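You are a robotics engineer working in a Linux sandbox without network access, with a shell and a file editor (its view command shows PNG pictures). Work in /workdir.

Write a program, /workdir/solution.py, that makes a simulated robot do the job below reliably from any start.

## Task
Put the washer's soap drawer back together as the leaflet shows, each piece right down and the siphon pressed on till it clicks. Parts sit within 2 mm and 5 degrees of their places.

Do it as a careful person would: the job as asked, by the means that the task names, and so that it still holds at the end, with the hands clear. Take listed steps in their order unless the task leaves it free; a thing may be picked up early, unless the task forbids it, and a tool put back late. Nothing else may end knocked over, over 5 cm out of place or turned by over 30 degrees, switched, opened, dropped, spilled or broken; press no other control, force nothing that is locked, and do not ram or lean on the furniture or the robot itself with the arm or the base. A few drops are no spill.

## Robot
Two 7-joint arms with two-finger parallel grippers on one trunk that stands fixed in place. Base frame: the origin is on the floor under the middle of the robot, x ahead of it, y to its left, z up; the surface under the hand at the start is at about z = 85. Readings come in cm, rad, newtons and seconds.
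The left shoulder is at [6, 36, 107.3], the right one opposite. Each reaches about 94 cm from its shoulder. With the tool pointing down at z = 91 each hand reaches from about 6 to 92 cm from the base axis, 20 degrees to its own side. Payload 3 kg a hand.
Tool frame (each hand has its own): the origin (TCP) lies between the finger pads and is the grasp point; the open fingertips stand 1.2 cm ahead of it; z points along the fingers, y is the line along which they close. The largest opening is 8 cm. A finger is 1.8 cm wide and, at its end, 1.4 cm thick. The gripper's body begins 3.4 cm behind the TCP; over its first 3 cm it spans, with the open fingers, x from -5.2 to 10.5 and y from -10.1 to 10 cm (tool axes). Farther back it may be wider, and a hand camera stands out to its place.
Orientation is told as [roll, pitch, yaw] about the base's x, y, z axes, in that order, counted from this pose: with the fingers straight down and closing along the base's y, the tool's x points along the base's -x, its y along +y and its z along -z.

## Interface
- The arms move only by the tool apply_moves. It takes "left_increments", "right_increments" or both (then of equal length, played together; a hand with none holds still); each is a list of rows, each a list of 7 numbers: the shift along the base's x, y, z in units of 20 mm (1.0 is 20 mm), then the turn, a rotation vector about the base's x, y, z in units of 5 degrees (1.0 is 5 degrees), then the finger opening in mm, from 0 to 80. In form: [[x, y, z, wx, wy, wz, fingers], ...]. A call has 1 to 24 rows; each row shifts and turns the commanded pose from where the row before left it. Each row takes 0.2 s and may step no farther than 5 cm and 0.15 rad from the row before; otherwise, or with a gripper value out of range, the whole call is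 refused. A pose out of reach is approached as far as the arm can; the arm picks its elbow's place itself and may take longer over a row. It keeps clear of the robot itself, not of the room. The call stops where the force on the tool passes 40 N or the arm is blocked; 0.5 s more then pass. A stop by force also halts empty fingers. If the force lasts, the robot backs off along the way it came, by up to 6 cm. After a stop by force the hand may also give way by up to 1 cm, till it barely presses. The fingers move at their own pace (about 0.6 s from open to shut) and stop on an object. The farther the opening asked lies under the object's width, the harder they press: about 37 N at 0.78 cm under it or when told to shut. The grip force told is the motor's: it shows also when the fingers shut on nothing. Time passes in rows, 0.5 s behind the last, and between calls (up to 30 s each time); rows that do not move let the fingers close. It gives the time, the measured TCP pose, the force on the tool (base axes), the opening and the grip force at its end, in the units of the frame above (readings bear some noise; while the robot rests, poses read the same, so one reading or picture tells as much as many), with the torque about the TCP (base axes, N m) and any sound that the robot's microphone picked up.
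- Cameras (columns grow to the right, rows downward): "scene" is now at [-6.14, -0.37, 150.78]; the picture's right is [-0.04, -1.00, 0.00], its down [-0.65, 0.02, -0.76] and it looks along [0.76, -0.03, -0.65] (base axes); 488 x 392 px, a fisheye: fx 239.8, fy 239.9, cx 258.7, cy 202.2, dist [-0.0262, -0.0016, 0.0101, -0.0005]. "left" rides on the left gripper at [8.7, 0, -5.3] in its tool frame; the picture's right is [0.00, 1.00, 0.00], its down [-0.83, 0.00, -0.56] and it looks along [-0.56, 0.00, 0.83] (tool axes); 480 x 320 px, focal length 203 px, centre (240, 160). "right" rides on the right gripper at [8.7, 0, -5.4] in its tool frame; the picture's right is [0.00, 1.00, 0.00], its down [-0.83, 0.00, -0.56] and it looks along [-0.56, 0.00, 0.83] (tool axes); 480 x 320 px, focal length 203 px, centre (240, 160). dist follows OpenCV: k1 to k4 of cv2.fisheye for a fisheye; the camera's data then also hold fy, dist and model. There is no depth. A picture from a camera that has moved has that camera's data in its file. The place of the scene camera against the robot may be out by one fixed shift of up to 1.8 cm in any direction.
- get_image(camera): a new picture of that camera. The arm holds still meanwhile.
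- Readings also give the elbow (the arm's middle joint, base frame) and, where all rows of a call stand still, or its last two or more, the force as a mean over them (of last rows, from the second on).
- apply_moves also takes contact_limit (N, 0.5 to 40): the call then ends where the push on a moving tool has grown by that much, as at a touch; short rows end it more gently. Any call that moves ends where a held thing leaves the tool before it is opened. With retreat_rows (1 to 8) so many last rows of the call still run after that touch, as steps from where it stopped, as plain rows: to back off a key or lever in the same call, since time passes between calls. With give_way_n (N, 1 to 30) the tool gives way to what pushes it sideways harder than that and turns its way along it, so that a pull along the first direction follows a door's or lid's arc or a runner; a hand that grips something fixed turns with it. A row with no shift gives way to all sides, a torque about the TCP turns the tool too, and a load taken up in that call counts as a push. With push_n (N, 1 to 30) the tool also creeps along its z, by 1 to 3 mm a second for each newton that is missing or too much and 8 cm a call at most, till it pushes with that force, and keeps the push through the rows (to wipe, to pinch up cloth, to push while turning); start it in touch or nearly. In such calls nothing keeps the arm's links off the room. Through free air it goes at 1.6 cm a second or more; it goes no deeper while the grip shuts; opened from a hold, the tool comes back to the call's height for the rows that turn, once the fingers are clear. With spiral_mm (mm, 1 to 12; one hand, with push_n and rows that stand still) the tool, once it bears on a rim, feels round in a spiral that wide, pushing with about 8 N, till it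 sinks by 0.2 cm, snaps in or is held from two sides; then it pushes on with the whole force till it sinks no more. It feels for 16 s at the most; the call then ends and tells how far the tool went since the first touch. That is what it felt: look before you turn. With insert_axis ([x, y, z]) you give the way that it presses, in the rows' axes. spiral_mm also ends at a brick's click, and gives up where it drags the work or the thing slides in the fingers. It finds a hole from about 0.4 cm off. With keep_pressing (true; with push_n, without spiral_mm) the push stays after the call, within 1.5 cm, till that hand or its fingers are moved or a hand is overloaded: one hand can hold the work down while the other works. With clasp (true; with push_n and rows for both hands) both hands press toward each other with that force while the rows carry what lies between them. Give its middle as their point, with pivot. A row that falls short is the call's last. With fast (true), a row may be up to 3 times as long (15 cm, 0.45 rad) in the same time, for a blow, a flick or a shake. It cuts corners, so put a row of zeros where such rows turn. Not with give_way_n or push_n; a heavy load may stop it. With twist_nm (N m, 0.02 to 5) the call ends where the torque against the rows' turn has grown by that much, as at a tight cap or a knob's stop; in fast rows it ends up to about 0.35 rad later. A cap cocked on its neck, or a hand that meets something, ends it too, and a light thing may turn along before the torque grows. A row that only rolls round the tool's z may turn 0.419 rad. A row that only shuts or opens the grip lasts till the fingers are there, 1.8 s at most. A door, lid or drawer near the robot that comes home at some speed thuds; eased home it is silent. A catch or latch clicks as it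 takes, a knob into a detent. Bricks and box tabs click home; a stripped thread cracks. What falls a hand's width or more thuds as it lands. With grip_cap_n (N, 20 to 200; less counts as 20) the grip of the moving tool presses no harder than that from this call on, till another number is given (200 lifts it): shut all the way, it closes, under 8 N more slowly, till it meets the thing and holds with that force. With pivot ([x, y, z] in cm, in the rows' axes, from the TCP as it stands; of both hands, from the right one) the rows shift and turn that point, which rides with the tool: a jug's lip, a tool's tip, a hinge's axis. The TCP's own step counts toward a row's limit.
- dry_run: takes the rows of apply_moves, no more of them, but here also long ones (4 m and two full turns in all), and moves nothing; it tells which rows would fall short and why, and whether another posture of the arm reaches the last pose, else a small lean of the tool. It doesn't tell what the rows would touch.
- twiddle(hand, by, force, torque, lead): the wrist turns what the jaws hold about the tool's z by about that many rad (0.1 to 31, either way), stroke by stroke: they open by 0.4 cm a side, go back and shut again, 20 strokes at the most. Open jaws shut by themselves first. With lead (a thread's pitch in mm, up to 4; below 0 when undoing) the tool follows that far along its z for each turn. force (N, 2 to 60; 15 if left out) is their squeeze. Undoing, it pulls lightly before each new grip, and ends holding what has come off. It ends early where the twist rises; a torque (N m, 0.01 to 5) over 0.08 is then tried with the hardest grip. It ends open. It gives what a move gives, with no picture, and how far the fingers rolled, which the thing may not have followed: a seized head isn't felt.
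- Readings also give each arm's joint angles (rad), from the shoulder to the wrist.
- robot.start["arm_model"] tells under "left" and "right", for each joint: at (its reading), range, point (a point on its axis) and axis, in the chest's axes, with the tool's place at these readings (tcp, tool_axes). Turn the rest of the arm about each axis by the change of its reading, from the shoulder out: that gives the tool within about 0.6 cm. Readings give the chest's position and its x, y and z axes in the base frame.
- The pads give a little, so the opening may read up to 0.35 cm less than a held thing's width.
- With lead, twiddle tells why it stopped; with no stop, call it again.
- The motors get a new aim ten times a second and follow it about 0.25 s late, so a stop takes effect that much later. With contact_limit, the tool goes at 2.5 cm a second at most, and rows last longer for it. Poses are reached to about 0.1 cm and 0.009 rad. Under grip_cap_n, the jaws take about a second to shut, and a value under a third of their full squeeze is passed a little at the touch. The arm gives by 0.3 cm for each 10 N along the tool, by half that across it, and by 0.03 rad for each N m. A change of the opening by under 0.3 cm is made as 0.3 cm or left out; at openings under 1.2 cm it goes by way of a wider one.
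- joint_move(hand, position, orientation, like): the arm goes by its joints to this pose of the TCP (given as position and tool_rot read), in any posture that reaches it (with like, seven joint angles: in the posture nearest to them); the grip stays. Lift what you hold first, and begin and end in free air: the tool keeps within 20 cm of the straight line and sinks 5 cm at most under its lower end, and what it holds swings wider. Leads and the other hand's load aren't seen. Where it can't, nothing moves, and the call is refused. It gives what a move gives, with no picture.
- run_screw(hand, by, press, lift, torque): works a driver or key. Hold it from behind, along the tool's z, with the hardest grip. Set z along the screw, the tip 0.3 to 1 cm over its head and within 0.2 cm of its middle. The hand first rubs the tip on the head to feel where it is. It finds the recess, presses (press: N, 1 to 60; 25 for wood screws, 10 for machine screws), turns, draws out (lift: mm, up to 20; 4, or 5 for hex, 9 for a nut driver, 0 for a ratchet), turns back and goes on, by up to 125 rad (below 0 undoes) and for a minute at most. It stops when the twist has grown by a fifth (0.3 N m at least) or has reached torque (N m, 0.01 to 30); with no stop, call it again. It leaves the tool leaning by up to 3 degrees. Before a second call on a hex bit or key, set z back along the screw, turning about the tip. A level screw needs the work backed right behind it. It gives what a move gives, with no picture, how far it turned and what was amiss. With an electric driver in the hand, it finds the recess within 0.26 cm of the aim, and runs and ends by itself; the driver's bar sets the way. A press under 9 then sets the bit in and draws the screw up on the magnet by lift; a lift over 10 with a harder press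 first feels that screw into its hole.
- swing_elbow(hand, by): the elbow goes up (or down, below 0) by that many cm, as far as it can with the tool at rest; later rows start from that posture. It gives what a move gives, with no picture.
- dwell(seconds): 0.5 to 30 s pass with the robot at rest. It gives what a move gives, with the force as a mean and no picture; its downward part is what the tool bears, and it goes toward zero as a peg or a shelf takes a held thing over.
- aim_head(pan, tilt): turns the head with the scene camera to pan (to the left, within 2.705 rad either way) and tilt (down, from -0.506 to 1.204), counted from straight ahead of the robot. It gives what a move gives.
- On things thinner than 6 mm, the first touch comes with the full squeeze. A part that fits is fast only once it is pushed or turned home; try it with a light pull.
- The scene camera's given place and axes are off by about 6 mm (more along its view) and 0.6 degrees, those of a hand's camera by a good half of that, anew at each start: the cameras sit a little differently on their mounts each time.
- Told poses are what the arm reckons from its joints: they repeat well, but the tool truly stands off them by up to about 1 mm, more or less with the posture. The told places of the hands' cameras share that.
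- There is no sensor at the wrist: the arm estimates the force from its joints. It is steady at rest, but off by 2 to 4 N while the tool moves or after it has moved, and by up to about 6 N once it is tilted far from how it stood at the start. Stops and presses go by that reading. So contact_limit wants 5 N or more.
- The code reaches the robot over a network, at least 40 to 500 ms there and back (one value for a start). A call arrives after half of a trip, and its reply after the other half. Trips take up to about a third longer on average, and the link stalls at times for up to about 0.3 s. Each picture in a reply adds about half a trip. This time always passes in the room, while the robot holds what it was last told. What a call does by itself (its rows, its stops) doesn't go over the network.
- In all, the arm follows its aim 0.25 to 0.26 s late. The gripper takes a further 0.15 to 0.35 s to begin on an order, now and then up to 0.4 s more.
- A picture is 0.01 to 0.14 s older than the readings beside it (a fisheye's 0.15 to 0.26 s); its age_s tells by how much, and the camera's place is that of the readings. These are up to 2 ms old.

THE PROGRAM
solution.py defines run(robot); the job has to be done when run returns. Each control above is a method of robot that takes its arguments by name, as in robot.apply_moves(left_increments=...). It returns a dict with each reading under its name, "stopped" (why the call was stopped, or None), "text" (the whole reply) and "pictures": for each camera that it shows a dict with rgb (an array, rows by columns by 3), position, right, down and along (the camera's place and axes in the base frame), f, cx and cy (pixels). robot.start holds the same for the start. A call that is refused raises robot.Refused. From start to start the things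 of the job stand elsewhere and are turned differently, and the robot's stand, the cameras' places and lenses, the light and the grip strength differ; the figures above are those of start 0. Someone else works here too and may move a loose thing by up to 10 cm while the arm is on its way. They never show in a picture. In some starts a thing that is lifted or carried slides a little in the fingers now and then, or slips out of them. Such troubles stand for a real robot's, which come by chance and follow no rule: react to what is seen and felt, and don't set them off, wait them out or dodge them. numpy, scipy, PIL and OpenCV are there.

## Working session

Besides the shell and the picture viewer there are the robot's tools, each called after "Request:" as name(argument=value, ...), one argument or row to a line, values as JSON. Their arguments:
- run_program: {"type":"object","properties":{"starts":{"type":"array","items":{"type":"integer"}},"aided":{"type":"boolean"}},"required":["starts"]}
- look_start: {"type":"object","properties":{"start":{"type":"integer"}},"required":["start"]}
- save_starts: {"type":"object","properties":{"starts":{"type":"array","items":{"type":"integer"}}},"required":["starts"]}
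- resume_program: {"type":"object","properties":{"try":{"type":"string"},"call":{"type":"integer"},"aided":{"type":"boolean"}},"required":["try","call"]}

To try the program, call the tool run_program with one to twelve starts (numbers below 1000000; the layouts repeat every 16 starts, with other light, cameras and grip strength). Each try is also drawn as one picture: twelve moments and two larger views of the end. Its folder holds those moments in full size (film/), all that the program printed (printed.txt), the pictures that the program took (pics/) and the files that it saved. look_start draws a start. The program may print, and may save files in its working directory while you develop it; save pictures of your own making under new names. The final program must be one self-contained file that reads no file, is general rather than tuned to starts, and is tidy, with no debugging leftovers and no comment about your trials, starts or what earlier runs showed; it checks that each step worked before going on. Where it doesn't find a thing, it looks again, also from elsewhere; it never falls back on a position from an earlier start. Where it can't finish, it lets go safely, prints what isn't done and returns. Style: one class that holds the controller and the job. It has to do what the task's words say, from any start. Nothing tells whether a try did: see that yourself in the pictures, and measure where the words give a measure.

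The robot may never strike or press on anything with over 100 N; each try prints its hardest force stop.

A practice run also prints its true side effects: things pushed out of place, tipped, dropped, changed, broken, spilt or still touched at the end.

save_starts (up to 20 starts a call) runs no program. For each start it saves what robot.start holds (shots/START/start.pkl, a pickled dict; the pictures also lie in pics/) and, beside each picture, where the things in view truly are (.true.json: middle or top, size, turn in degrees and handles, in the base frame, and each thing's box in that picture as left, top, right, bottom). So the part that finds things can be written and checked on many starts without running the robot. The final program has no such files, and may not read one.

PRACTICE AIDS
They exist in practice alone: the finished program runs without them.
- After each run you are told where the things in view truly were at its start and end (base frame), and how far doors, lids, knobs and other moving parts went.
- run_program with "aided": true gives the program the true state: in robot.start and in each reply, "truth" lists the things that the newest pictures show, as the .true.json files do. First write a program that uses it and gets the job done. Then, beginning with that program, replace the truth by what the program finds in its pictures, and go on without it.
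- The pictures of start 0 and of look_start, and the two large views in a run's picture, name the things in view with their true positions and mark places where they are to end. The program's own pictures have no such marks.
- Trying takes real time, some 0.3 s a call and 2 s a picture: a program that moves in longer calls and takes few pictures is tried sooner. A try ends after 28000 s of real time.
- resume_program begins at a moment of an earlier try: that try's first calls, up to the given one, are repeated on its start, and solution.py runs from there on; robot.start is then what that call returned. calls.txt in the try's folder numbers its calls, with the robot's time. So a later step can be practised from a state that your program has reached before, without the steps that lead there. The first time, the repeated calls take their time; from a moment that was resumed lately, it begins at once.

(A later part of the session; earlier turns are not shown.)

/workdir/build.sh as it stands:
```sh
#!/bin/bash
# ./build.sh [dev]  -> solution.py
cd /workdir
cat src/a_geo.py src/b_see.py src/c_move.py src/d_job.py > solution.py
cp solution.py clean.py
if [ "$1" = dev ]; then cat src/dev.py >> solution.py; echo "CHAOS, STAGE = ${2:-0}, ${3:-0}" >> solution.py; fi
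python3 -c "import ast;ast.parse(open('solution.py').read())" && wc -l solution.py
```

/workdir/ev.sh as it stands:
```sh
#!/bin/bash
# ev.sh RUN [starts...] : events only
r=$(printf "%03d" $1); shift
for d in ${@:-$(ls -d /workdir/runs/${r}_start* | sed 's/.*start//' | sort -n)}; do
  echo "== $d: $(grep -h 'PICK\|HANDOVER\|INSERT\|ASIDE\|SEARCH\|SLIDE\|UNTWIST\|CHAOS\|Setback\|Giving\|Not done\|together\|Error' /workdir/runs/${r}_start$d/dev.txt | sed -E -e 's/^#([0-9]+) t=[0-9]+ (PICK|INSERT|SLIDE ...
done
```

Request:
run_program(
  starts=[4035,4018,4069,4086,4137,207,901232,202],
  aided=true,
)

```text
start 4035: the program ran to its end; ended at 889 s after 437 calls; force stops 0; side effects: none; picture: runs/030_start4035/film.png
truly, at the start (base frame, cm): liquid gate middle [65.3, 11.5, 89.4], turned -90.0 degrees; drawer divider middle [73.8, 11.5, 89.4], turned -90.0 degrees; softener cover middle [63.3, -31.2, 87.4], turned 46.0 degrees; drawer front middle [62.3, 20.7, 89.6], turned -68.0 degrees; softener siphon middle [87.3, -27.5, 85.9], turned -11.0 degrees; laundry brush middle [66.0, 33.0, 87.1], turned -80.0 degrees; soap drawer shell middle [70.5, -5.2, 88.6], turned -90.0 degrees; button blank middle [66.0, -53.0, 85.9], turned -90.0 degrees; drawer kit board middle [70.5, -4.0, 86.2], turned -90.0 degrees; button blank middle [66.0, -57.0, 85.9], turned -90.0 degrees; belt buckle middle [70.5, -54.0, 85.7], turned -90.0 degrees; leaflet middle [86.7, 10.0, 99.7], turned -90.0 degrees; laundry soap bar middle [66.0, 50.0, 86.7], turned -75.0 degrees; button tray middle [68.0, -57.0, 86.2], turned -90.0 degrees
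truly, at the end (base frame, cm): liquid gate middle [68.2, -8.7, 89.8], turned -90.0 degrees; drawer divider middle [73.5, -5.2, 89.8], turned -90.0 degrees; softener cover middle [73.6, -10.4, 91.7], turned -90.0 degrees; drawer front middle [70.5, 5.3, 89.8], turned -90.0 degrees; softener siphon middle [73.5, -12.4, 90.1], turned -1.0 degrees; laundry brush middle [66.0, 33.0, 87.1], turned -80.0 degrees; button blank middle [66.0, -53.0, 85.9], turned -90.0 degrees; laundry soap bar middle [66.0, 50.0, 86.7], turned -75.0 degrees; button blank middle [66.0, -57.0, 85.9], turned -90.0 degrees; button tray middle [68.0, -57.0, 86.2], turned -90.0 degrees; button blank middle [66.0, -61.0, 85.9], turned -90.0 degrees; belt buckle middle [70.5, -54.0, 85.7], turned -90.0 degrees; belt buckle middle [70.5, -60.0, 85.7], turned -90.0 degrees; ink pad middle [66.5, -73.0, 85.8], turned -90.0 degrees; plastic jug middle [68.0, 65.9, 91.3], turned 90.0 degrees
truly, parts that move: laundry scale tare button slides from 0 (shut) to 2 (open) mm: -0 at the start, -0 to -0 on the way, -0 at the end; button press lever turns from 0 (shut) to 45 (open) degrees: -0 at the start, -0 to -0 on the way, -0 at the end; press ram slides from 0 (shut) to 52 (open) mm: -0 at the start, -0 to -0 on the way, -0 at the end; ultrasonic timer turns from 0 (shut) to 270 (open) degrees: 0 at the start, 0 to 0 on the way, 0 at the end; sealer arm turns from -28 (shut) to 0 (open) degrees: -28 at the start, -28 to -28 on the way, -28 at the end; printer switch turns from 0 (shut) to 50 (open) degrees: -0 at the start, -0 to -0 on the way, -0 at the end; till drawer slides from 0 (shut) to 140 (open) mm: 0 at the start, 0 to 0 on the way, 0 at the end; till key 1 slides from 0 (shut) to 3 (open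) mm: -0 at the start, -0 to -0 on the way, -0 at the end
[274] Setback: the cover has slipped out of the fingers.
[347] Setback: the front has slipped out of the fingers.
[437] The drawer is back together.
[437] cpu 94 calls 437 pictures 70

start 4018: the program ran to its end; ended at 896 s after 462 calls; force stops 0; side effects: none; picture: runs/030_start4018/film.png
truly, at the start (base frame, cm): liquid gate middle [65.3, 21.5, 89.4], turned -90.0 degrees; drawer divider middle [73.8, 21.5, 89.4], turned -90.0 degrees; softener cover middle [64.1, -22.9, 87.2], turned -51.0 degrees; drawer front middle [72.5, 28.9, 89.6], turned -56.0 degrees; softener siphon middle [78.9, -4.5, 87.0], turned 86.0 degrees; laundry brush middle [66.0, 43.0, 87.1], turned -80.0 degrees; leaflet middle [86.7, 20.0, 99.7], turned -90.0 degrees; laundry soap bar middle [66.0, 60.0, 86.7], turned -75.0 degrees; soap drawer shell middle [70.5, 4.8, 88.6], turned -90.0 degrees; drawer kit board middle [70.5, 6.0, 86.2], turned -90.0 degrees; print key middle [96.0, 47.0, 95.7], slid to -0.0 (shut 0.0, open 0.3); button press lever middle [94.3, -10.1, 114.2], turned to -0.0 degrees (shut 0.0, open 45.0); printer switch middle [96.3, 53.0, 96.5], turned to -0.0 degrees (shut 0.0, open 50.0)
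truly, at the end (base frame, cm): liquid gate middle [68.2, 1.2, 89.8], turned -90.0 degrees; drawer divider middle [73.5, 4.8, 89.8], turned -90.0 degrees; softener cover middle [73.4, -0.4, 91.7], turned -90.0 degrees; drawer front middle [70.5, 15.2, 89.8], turned -90.0 degrees; softener siphon middle [73.5, -2.4, 90.1], turned 166.0 degrees; laundry brush middle [66.0, 43.0, 87.1], turned -80.0 degrees; button blank middle [66.0, -43.0, 85.9], turned -90.0 degrees; laundry soap bar middle [66.0, 60.0, 86.7], turned -75.0 degrees; button blank middle [66.0, -47.0, 85.9], turned -90.0 degrees; button tray middle [68.0, -47.0, 86.2], turned -90.0 degrees; button blank middle [66.0, -51.0, 85.9], turned -90.0 degrees; belt buckle middle [70.5, -44.0, 85.7], turned -90.0 degrees; belt buckle middle [70.5, -50.0, 85.7], turned -90.0 degrees; ink pad middle [66.5, -63.0, 85.8], turned -90.0 degrees; plastic jug middle [68.0, 75.9, 91.3], turned 90.0 degrees
truly, parts that move: print key slides from 0 (shut) to 3 (open) mm: -0 at the start, -0 to -0 on the way, -0 at the end; button press lever turns from 0 (shut) to 45 (open) degrees: -0 at the start, -0 to -0 on the way, -0 at the end; printer switch turns from 0 (shut) to 50 (open) degrees: -0 at the start, -0 to -0 on the way, -0 at the end; laundry scale tare button slides from 0 (shut) to 2 (open) mm: -0 at the start, -0 to -0 on the way, -0 at the end; press ram slides from 0 (shut) to 52 (open) mm: -0 at the start, -0 to -0 on the way, -0 at the end; ultrasonic timer turns from 0 (shut) to 270 (open) degrees: 0 at the start, 0 to 0 on the way, 0 at the end; till key 2 slides from 0 (shut) to 3 (open) mm: -0 at the start, -0 to -0 on the way, -0 at the end; sealer arm turns from -28 (shut) to 0 (open) degrees: -28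 at the start, -28 to -28 on the way, -28 at the end
[114] Setback: the divider has slipped out of the fingers.
[316] Setback: the front has slipped out of the fingers.
[462] The drawer is back together.
[462] cpu 95 calls 462 pictures 69

start 4069: the program ran to its end; ended at 725 s after 335 calls; force stops 0; side effects: none; picture: runs/030_start4069/film.png
truly, at the start (base frame, cm): liquid gate middle [60.3, 21.5, 89.4], turned -90.0 degrees; drawer divider middle [68.8, 21.5, 89.4], turned -90.0 degrees; softener cover middle [64.4, -22.2, 87.3], turned -75.0 degrees; drawer front middle [60.0, 28.4, 89.6], turned -104.0 degrees; softener siphon middle [67.7, -9.3, 87.0], turned 64.0 degrees; laundry brush middle [61.0, 43.0, 87.1], turned -80.0 degrees; button press lever middle [89.3, -10.1, 114.2], turned to -0.0 degrees (shut 0.0, open 45.0); leaflet middle [81.7, 20.0, 99.7], turned -90.0 degrees; soap drawer shell middle [65.5, 4.8, 88.6], turned -90.0 degrees; drawer kit board middle [65.5, 6.0, 86.2], turned -90.0 degrees; button blank middle [61.0, -43.0, 85.9], turned -90.0 degrees
truly, at the end (base frame, cm): liquid gate middle [63.3, 1.2, 89.8], turned -90.0 degrees; drawer divider middle [68.6, 4.8, 89.8], turned -90.0 degrees; softener cover middle [68.7, -0.4, 91.7], turned -90.0 degrees; drawer front middle [65.5, 15.3, 89.8], turned -90.0 degrees; softener siphon middle [68.6, -2.4, 90.1], turned -179.0 degrees; laundry brush middle [61.0, 43.0, 87.1], turned -80.0 degrees; button blank middle [61.0, -43.0, 85.9], turned -90.0 degrees; laundry soap bar middle [61.0, 60.0, 86.7], turned -75.0 degrees; button blank middle [61.0, -47.0, 85.9], turned -90.0 degrees; button tray middle [63.0, -47.0, 86.2], turned -90.0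 degrees; button blank middle [61.0, -51.0, 85.9], turned -90.0 degrees; belt buckle middle [65.5, -44.0, 85.7], turned -90.0 degrees; belt buckle middle [65.5, -50.0, 85.7], turned -90.0 degrees; ink pad middle [61.5, -63.0, 85.8], turned -90.0 degrees; plastic jug middle [63.0, 75.9, 91.3], turned 90.0 degrees; ultrasonic timer middle [85.7, -31.5, 89.6], turned to 0.0 degrees (shut 0.0, open 270.0)
truly, parts that move: button press lever turns from 0 (shut) to 45 (open) degrees: -0 at the start, -0 to -0 on the way, -0 at the end; laundry scale tare button slides from 0 (shut) to 2 (open) mm: -0 at the start, -0 to -0 on the way, -0 at the end; press ram slides from 0 (shut) to 52 (open) mm: -0 at the start, -0 to -0 on the way, -0 at the end; ultrasonic timer turns from 0 (shut) to 270 (open) degrees: 0 at the start, 0 to 0 on the way, 0 at the end; till key 2 slides from 0 (shut) to 3 (open) mm: -0 at the start, -0 to -0 on the way, -0 at the end; sealer arm turns from -28 (shut) to 0 (open) degrees: -28 at the start, -28 to -28 on the way, -28 at the end; print key slides from 0 (shut) to 3 (open) mm: -0 at the start, -0 to -0 on the way, -0 at the end; printer switch turns from 0 (shut) to 50 (open) degrees: -0 at the start, -0 to -0 on the way, -0 at the end
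[72] Setback: the gate has slipped out of the fingers.
[335] The drawer is back together.
[335] cpu 62 calls 335 pictures 53

start 4086: the program ran to its end; ended at 957 s after 429 calls; force stops 0; side effects: none; picture: runs/030_start4086/film.png
truly, at the start (base frame, cm): liquid gate middle [65.3, 11.5, 89.4], turned -90.0 degrees; drawer divider middle [73.8, 11.5, 89.4], turned -90.0 degrees; softener cover middle [68.2, -31.3, 87.3], turned -23.0 degrees; drawer front middle [75.7, 21.7, 89.6], turned 170.0 degrees; softener siphon middle [85.5, -17.4, 85.9], turned -129.0 degrees; laundry brush middle [66.0, 33.0, 87.1], turned -80.0 degrees; leaflet middle [86.7, 10.0, 99.7], turned -90.0 degrees; soap drawer shell middle [70.5, -5.2, 88.6], turned -90.0 degrees; drawer kit board middle [70.5, -4.0, 86.2], turned -90.0 degrees; button blank middle [66.0, -53.0, 85.9], turned -90.0 degrees; laundry soap bar middle [66.0, 50.0, 86.7], turned -75.0 degrees; button blank middle [66.0, -57.0, 85.9], turned -90.0 degrees
truly, at the end (base frame, cm): liquid gate middle [68.1, -8.8, 89.8], turned -90.0 degrees; drawer divider middle [73.5, -5.2, 89.8], turned -90.0 degrees; softener cover middle [73.5, -10.4, 91.7], turned -90.0 degrees; drawer front middle [70.5, 5.2, 89.8], turned -90.0 degrees; softener siphon middle [73.5, -12.5, 90.1], turned 102.0 degrees; laundry brush middle [66.0, 33.0, 87.1], turned -80.0 degrees; button blank middle [66.0, -53.0, 85.9], turned -90.0 degrees; laundry soap bar middle [66.0, 50.0, 86.7], turned -75.0 degrees; button blank middle [66.0, -57.0, 85.9], turned -90.0 degrees; button tray middle [68.0, -57.0, 86.2], turned -90.0 degrees; button blank middle [66.0, -61.0, 85.9], turned -90.0 degrees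; belt buckle middle [70.5, -54.0, 85.7], turned -90.0 degrees; belt buckle middle [70.5, -60.0, 85.7], turned -90.0 degrees; ink pad middle [66.5, -73.0, 85.8], turned -90.0 degrees; plastic jug middle [68.0, 65.9, 91.3], turned 90.0 degrees
truly, parts that move: laundry scale tare button slides from 0 (shut) to 2 (open) mm: -0 at the start, -0 to -0 on the way, -0 at the end; button press lever turns from 0 (shut) to 45 (open) degrees: -0 at the start, -0 to -0 on the way, -0 at the end; press ram slides from 0 (shut) to 52 (open) mm: -0 at the start, -0 to -0 on the way, -0 at the end; ultrasonic timer turns from 0 (shut) to 270 (open) degrees: 0 at the start, 0 to 0 on the way, 0 at the end; sealer arm turns from -28 (shut) to 0 (open) degrees: -28 at the start, -28 to -28 on the way, -28 at the end; printer switch turns from 0 (shut) to 50 (open) degrees: -0 at the start, -0 to -0 on the way, -0 at the end; print key slides from 0 (shut) to 3 (open) mm: -0 at the start, -0 to -0 on the way, -0 at the end; till drawer slides from 0 (shut) to 140 (open) mm: 0 at the start, 0 to 0 on the way, 0 at the end
[117] Setback: the divider has slipped out of the fingers.
[429] The drawer is back together.
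[429] cpu 98 calls 429 pictures 73

start 4137: the program ran to its end; ended at 596 s after 325 calls; force stops 0; side effects: none; picture: runs/030_start4137/film.png
truly, at the start (base frame, cm): liquid gate middle [65.3, 16.5, 89.4], turned -90.0 degrees; drawer divider middle [73.8, 16.5, 89.4], turned -90.0 degrees; softener cover middle [80.6, -19.7, 87.2], turned 154.0 degrees; drawer front middle [66.5, 25.3, 89.6], turned -88.0 degrees; softener siphon middle [61.4, -20.3, 87.0], turned 110.0 degrees; laundry brush middle [66.0, 38.0, 87.1], turned -80.0 degrees; soap drawer shell middle [70.5, -0.2, 88.6], turned -90.0 degrees; drawer kit board middle [70.5, 1.0, 86.2], turned -90.0 degrees; leaflet middle [86.7, 15.0, 99.7], turned -90.0 degrees; button blank middle [66.0, -48.0, 85.9], turned -90.0 degrees; laundry soap bar middle [66.0, 55.0, 86.7], turned -75.0 degrees
truly, at the end (base frame, cm): liquid gate middle [68.0, -3.8, 89.8], turned -90.0 degrees; drawer divider middle [73.4, -0.2, 89.8], turned -90.0 degrees; softener cover middle [73.3, -5.4, 91.7], turned -90.0 degrees; drawer front middle [70.4, 10.2, 89.8], turned -90.0 degrees; softener siphon middle [73.4, -7.5, 90.1], turned -145.0 degrees; laundry brush middle [66.0, 38.0, 87.1], turned -80.0 degrees; button blank middle [66.0, -48.0, 85.9], turned -90.0 degrees; laundry soap bar middle [66.0, 55.0, 86.7], turned -75.0 degrees; button blank middle [66.0, -52.0, 85.9], turned -90.0 degrees; button tray middle [68.0, -52.0, 86.2], turned -90.0 degrees; button blank middle [66.0, -56.0, 85.9], turned -90.0 degrees; belt buckle middle [70.5, -49.0, 85.7], turned -90.0 degrees; belt buckle middle [70.5, -55.0, 85.7], turned -90.0 degrees; ink pad middle [66.5, -68.0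, 85.8], turned -90.0 degrees; plastic jug middle [68.0, 70.9, 91.3], turned 90.0 degrees
truly, parts that move: laundry scale tare button slides from 0 (shut) to 2 (open) mm: -0 at the start, -0 to -0 on the way, -0 at the end; button press lever turns from 0 (shut) to 45 (open) degrees: -0 at the start, -0 to -0 on the way, -0 at the end; press ram slides from 0 (shut) to 52 (open) mm: -0 at the start, -0 to -0 on the way, -0 at the end; ultrasonic timer turns from 0 (shut) to 270 (open) degrees: 0 at the start, 0 to 0 on the way, 0 at the end; till key 3 slides from 0 (shut) to 3 (open) mm: -0 at the start, -0 to -0 on the way, -0 at the end; sealer arm turns from -28 (shut) to 0 (open) degrees: -28 at the start, -28 to -28 on the way, -28 at the end; printer switch turns from 0 (shut) to 50 (open) degrees: -0 at the start, -0 to -0 on the way, -0 at the end; till key 4 slides from 0 (shut) to 3 (open) mm: -0 at the start, -0 to -0 on the way, -0 at the end
[325] The drawer is back together.
[325] cpu 54 calls 325 pictures 50

start 207: the program ran to its end; ended at 765 s after 405 calls; force stops 0; side effects: none; picture: runs/030_start207/film.png
truly, at the start (base frame, cm): liquid gate middle [60.3, 16.5, 89.4], turned -90.0 degrees; drawer divider middle [68.8, 16.5, 89.4], turned -90.0 degrees; softener cover middle [70.3, -27.7, 87.2], turned -16.0 degrees; drawer front middle [61.4, 19.5, 89.6], turned 92.0 degrees; softener siphon middle [60.9, -15.2, 87.0], turned 130.0 degrees; laundry brush middle [61.0, 38.0, 87.1], turned -80.0 degrees; button press lever middle [89.3, -15.1, 114.2], turned to -0.0 degrees (shut 0.0, open 45.0); leaflet middle [81.7, 15.0, 99.7], turned -90.0 degrees; laundry soap bar middle [61.0, 55.0, 86.7],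 turned -75.0 degrees; soap drawer shell middle [65.5, -0.2, 88.6], turned -90.0 degrees; drawer kit board middle [65.5, 1.0, 86.2], turned -90.0 degrees; button blank middle [61.0, -48.0, 85.9], turned -90.0 degrees; press ram middle [90.0, -12.0, 99.8], slid to -0.0 (shut 0.0, open 5.2); print key middle [91.0, 42.0, 95.7], slid to -0.0 (shut 0.0, open 0.3); belt buckle middle [65.5, -49.0, 85.7], turned -90.0 degrees; button blank middle [61.0, -52.0, 85.9], turned -90.0 degrees
truly, at the end (base frame, cm): liquid gate middle [63.3, -3.8, 89.8], turned -90.0 degrees; drawer divider middle [68.6, -0.2, 89.8], turned -90.0 degrees; softener cover middle [68.7, -5.4, 91.7], turned -90.0 degrees; drawer front middle [65.6, 10.2, 89.8], turned -90.0 degrees; softener siphon middle [68.6, -7.5, 90.1], turned 117.0 degrees; laundry brush middle [61.0, 38.0, 87.1], turned -80.0 degrees; button blank middle [61.0, -48.0, 85.9], turned -90.0 degrees; laundry soap bar middle [61.0, 55.0, 86.7], turned -75.0 degrees; button blank middle [61.0, -52.0, 85.9], turned -90.0 degrees; button tray middle [63.0, -52.0, 86.2], turned -90.0 degrees; button blank middle [61.0, -56.0, 85.9], turned -90.0 degrees; belt buckle middle [65.5, -49.0, 85.7], turned -90.0 degrees; belt buckle middle [65.5, -55.0, 85.7], turned -90.0 degrees; ink pad middle [61.5, -68.0, 85.8], turned -90.0 degrees; plastic jug middle [63.0, 70.9, 91.3], turned 90.0 degrees; ultrasonic timer middle [85.7, -36.5, 89.6], turned to 0.0 degrees (shut 0.0, open 270.0)
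truly, parts that move: button press lever turns from 0 (shut) to 45 (open) degrees: -0 at the start, -0 to -0 on the way, -0 at the end; press ram slides from 0 (shut) to 52 (open) mm: -0 at the start, -0 to -0 on the way, -0 at the end; print key slides from 0 (shut) to 3 (open) mm: -0 at the start, -0 to -0 on the way, -0 at the end; laundry scale tare button slides from 0 (shut) to 2 (open) mm: -0 at the start, -0 to -0 on the way, -0 at the end; ultrasonic timer turns from 0 (shut) to 270 (open) degrees: 0 at the start, 0 to 0 on the way, 0 at the end; till key 3 slides from 0 (shut) to 3 (open) mm: -0 at the start, -0 to -0 on the way, -0 at the end; sealer arm turns from -28 (shut) to 0 (open) degrees: -28 at the start, -28 to -28 on the way, -28 at the end; till drawer slides from 0 (shut) to 140 (open) mm: 0 at the start, 0 to 0 on the way, 0 at the end
[192] Setback: the siphon has slipped out of the fingers.
[294] Setback: the cover has slipped out of the fingers.
[405] The drawer is back together.
[405] cpu 88 calls 405 pictures 63

start 901232: the program ran to its end; ended at 758 s after 390 calls; force stops 0; side effects: none; picture: runs/030_start901232/film.png
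truly, at the start (base frame, cm): liquid gate middle [50.3, 11.5, 89.4], turned -90.0 degrees; drawer divider middle [58.8, 11.5, 89.4], turned -90.0 degrees; softener cover middle [66.2, -31.9, 86.8], turned 20.0 degrees; drawer front middle [49.9, 19.7, 89.6], turned 135.0 degrees; softener siphon middle [53.3, -25.0, 87.0], turned 168.0 degrees; button press lever middle [79.3, -20.1, 114.2], turned to -0.0 degrees (shut 0.0, open 45.0); sealer arm middle [80.4, 12.4, 102.1], turned to -28.0 degrees (shut -28.0, open 0.0); leaflet middle [71.7, 10.0, 99.7], turned -90.0 degrees; press ram middle [80.0, -17.0, 99.8], slid to -0.0 (shut 0.0, open 5.2); ultrasonic timer middle [75.7, -41.5, 89.6], turned to 0.0 degrees (shut 0.0, open 270.0); laundry brush middle [51.0, 33.0, 87.1], turned -80.0 degrees; printer switch middle [81.3, 43.0, 96.5], turned to -0.0 degrees (shut 0.0, open 50.0); soap drawer shell middle [55.5, -5.2, 88.6], turned -90.0 degrees; till key 1 middle [82.2, -53.8, 98.7], slid to -0.0 (shut 0.0, open 0.3); till key 4 middle [84.8, -53.8, 98.7], slid to -0.0 (shut 0.0, open 0.3); till key 2 middle [82.2, -56.4, 98.7], slid to -0.0 (shut 0.0, open 0.3)
truly, at the end (base frame, cm): liquid gate middle [53.3, -8.8, 89.8], turned -89.0 degrees; drawer divider middle [58.7, -5.2, 89.8], turned -89.0 degrees; softener cover middle [58.7, -10.3, 91.7], turned -89.0 degrees; drawer front middle [55.6, 5.3, 89.8], turned -89.0 degrees; softener siphon middle [58.7, -12.4, 90.1], turned -176.0 degrees; laundry brush middle [51.0, 33.0, 87.1], turned -80.0 degrees; button blank middle [51.0, -53.0, 85.9], turned -90.0 degrees; laundry soap bar middle [51.0, 50.0, 86.7], turned -75.0 degrees; button blank middle [51.0, -57.0, 85.9], turned -90.0 degrees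; button tray middle [53.0, -57.0, 86.2], turned -90.0 degrees; button blank middle [51.0, -61.0, 85.9], turned -90.0 degrees; belt buckle middle [55.5, -54.0, 85.7], turned -90.0 degrees; belt buckle middle [55.5, -60.0, 85.7], turned -90.0 degrees; ink pad middle [51.5, -73.0, 85.8], turned -90.0 degrees; plastic jug middle [53.0, 65.9, 91.3], turned 90.0 degrees; ultrasonic timer middle [75.7, -41.5, 89.6], turned to 0.0 degrees (shut 0.0, open 270.0)
truly, parts that move: button press lever turns from 0 (shut) to 45 (open) degrees: -0 at the start, -0 to -0 on the way, -0 at the end; sealer arm turns from -28 (shut) to 0 (open) degrees: -28 at the start, -28 to -28 on the way, -28 at the end; press ram slides from 0 (shut) to 52 (open) mm: -0 at the start, -0 to -0 on the way, -0 at the end; ultrasonic timer turns from 0 (shut) to 270 (open) degrees: 0 at the start, 0 to 0 on the way, 0 at the end; printer switch turns from 0 (shut) to 50 (open) degrees: -0 at the start, -0 to -0 on the way, -0 at the end; till key 1 slides from 0 (shut) to 3 (open) mm: -0 at the start, -0 to -0 on the way, -0 at the end; till key 4 slides from 0 (shut) to 3 (open) mm: -0 at the start, -0 to -0 on the way, -0 at the end; till key 2 slides from 0 (shut) to 3 (open) mm: -0 at the start, -0 to -0 on the way, -0 at the end
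[232] Setback: the cover has slipped out of the fingers.
[390] The drawer is back together.
[390] cpu 74 calls 390 pictures 60

start 202: the program ran to its end; ended at 982 s after 471 calls; force stops 0; side effects: none; picture: runs/030_start202/film.png
truly, at the start (base frame, cm): liquid gate middle [60.3, 21.5, 89.4], turned -90.0 degrees; drawer divider middle [68.8, 21.5, 89.4], turned -90.0 degrees; softener cover middle [57.0, -16.8, 87.3], turned -136.0 degrees; drawer front middle [62.6, 26.1, 89.6], turned 78.0 degrees; softener siphon middle [67.6, -16.4, 87.0], turned -171.0 degrees; leaflet middle [81.7, 20.0, 99.7], turned -90.0 degrees; laundry brush middle [61.0, 43.0, 87.1], turned -80.0 degrees; soap drawer shell middle [65.5, 4.8, 88.6], turned -90.0 degrees; drawer kit board middle [65.5, 6.0, 86.2], turned -90.0 degrees; button blank middle [61.0, -43.0, 85.9], turned -90.0 degrees; button press lever middle [89.3, -10.1, 114.2], turned to -0.0 degrees (shut 0.0, open 45.0); belt buckle middle [65.5, -44.0, 85.7], turned -90.0 degrees; button blank middle [61.0, -47.0, 85.9], turned -90.0 degrees; button tray middle [63.0, -47.0, 86.2], turned -90.0 degrees; press ram middle [90.0, -7.0, 99.8], slid to -0.0 (shut 0.0, open 5.2); ultrasonic timer middle [85.7, -31.5, 89.6], turned to 0.0 degrees (shut 0.0, open 270.0)
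truly, at the end (base frame, cm): liquid gate middle [63.2, 1.2, 89.8], turned -89.0 degrees; drawer divider middle [68.5, 4.8, 89.8], turned -89.0 degrees; softener cover middle [68.5, -0.3, 91.7], turned -89.0 degrees; drawer front middle [65.4, 15.3, 89.8], turned -89.0 degrees; softener siphon middle [68.6, -2.4, 90.1], turned -149.0 degrees; laundry brush middle [61.0, 43.0, 87.1], turned -80.0 degrees; button blank middle [61.0, -43.0, 85.9], turned -90.0 degrees; laundry soap bar middle [61.0, 60.0, 86.7], turned -75.0 degrees; button blank middle [61.0, -47.0, 85.9], turned -90.0 degrees; button tray middle [63.0, -47.0, 86.2], turned -90.0 degrees; button blank middle [61.0, -51.0, 85.9], turned -90.0 degrees; belt buckle middle [65.5, -44.0, 85.7], turned -90.0 degrees; belt buckle middle [65.5, -50.0, 85.7], turned -90.0 degrees; ink pad middle [61.5, -63.0, 85.8], turned -90.0 degrees; plastic jug middle [63.0, 75.9, 91.3], turned 90.0 degrees; ultrasonic timer middle [85.7, -31.5, 89.6], turned to 0.0 degrees (shut 0.0, open 270.0)
truly, parts that move: button press lever turns from 0 (shut) to 45 (open) degrees: -0 at the start, -0 to -0 on the way, -0 at the end; press ram slides from 0 (shut) to 52 (open) mm: -0 at the start, -0 to -0 on the way, -0 at the end; ultrasonic timer turns from 0 (shut) to 270 (open) degrees: 0 at the start, 0 to 0 on the way, 0 at the end; laundry scale tare button slides from 0 (shut) to 2 (open) mm: -0 at the start, -0 to -0 on the way, -0 at the end; printer switch turns from 0 (shut) to 50 (open) degrees: -0 at the start, -0 to -0 on the way, -0 at the end; sealer arm turns from -28 (shut) to 0 (open) degrees: -28 at the start, -28 to -28 on the way, -28 at the end
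[114] Setback: the front has slipped out of the fingers.
[471] The drawer is back together.
[471] cpu 126 calls 471 pictures 74
```

```bash
cd /workdir
W=330 ./ev.sh 30 4018 4086 202; ./build.sh dev 0.7 0
```

```text
== 4018: 55Pgat-l 68Igat-l 99Pdiv-l 111Idiv-l (divider slip) 114SEARCH 129Pdiv-l 140Idiv-l 170Psip-r 185HO 207Isip-l 246Pcov-r 261Icov-r 293Pfro-l 307UNTWIST 310Ifro-l (front slip) 316SEARCH 331Pfro-l 341HO 366UNTWIST 369Ifro-r (front slip) 376SEARCH 393Pfro-r 407HO 427Ifro-l 443UNTWIST DONE 
== 4086: 56Pgat-l 70Igat-l 101Pdiv-l 113Idiv-l (divider slip) 117SEARCH 167Pdiv-r 180Idiv-r 209SLIDE-sip-r 238SEARCH 251Psip-r 263HO 287Isip-l 328Pcov-r 343UNTWIST 346Icov-r 380Pfro-l 394Ifro-l DONE 
== 202: 55Pgat-l 68Igat-l 98Pfro-l 110ASIDE (front slip) 114SEARCH 130Pdiv-l 141Idiv-l 168Psip-r 184HO 206Isip-l 248Pcov-r 262Icov-r 294Pfro-l 308Ifro-l (front slip) 311SEARCH 326Pfro-l 337Ifro-l (front slip) 344SEARCH 359Pfro-l 369HO (front slip) 376UNTWIST 381SEARCH 395Pfro-r 408HO 430UNTWIST 433Ifro-l DONE 
1913 solution.py
```

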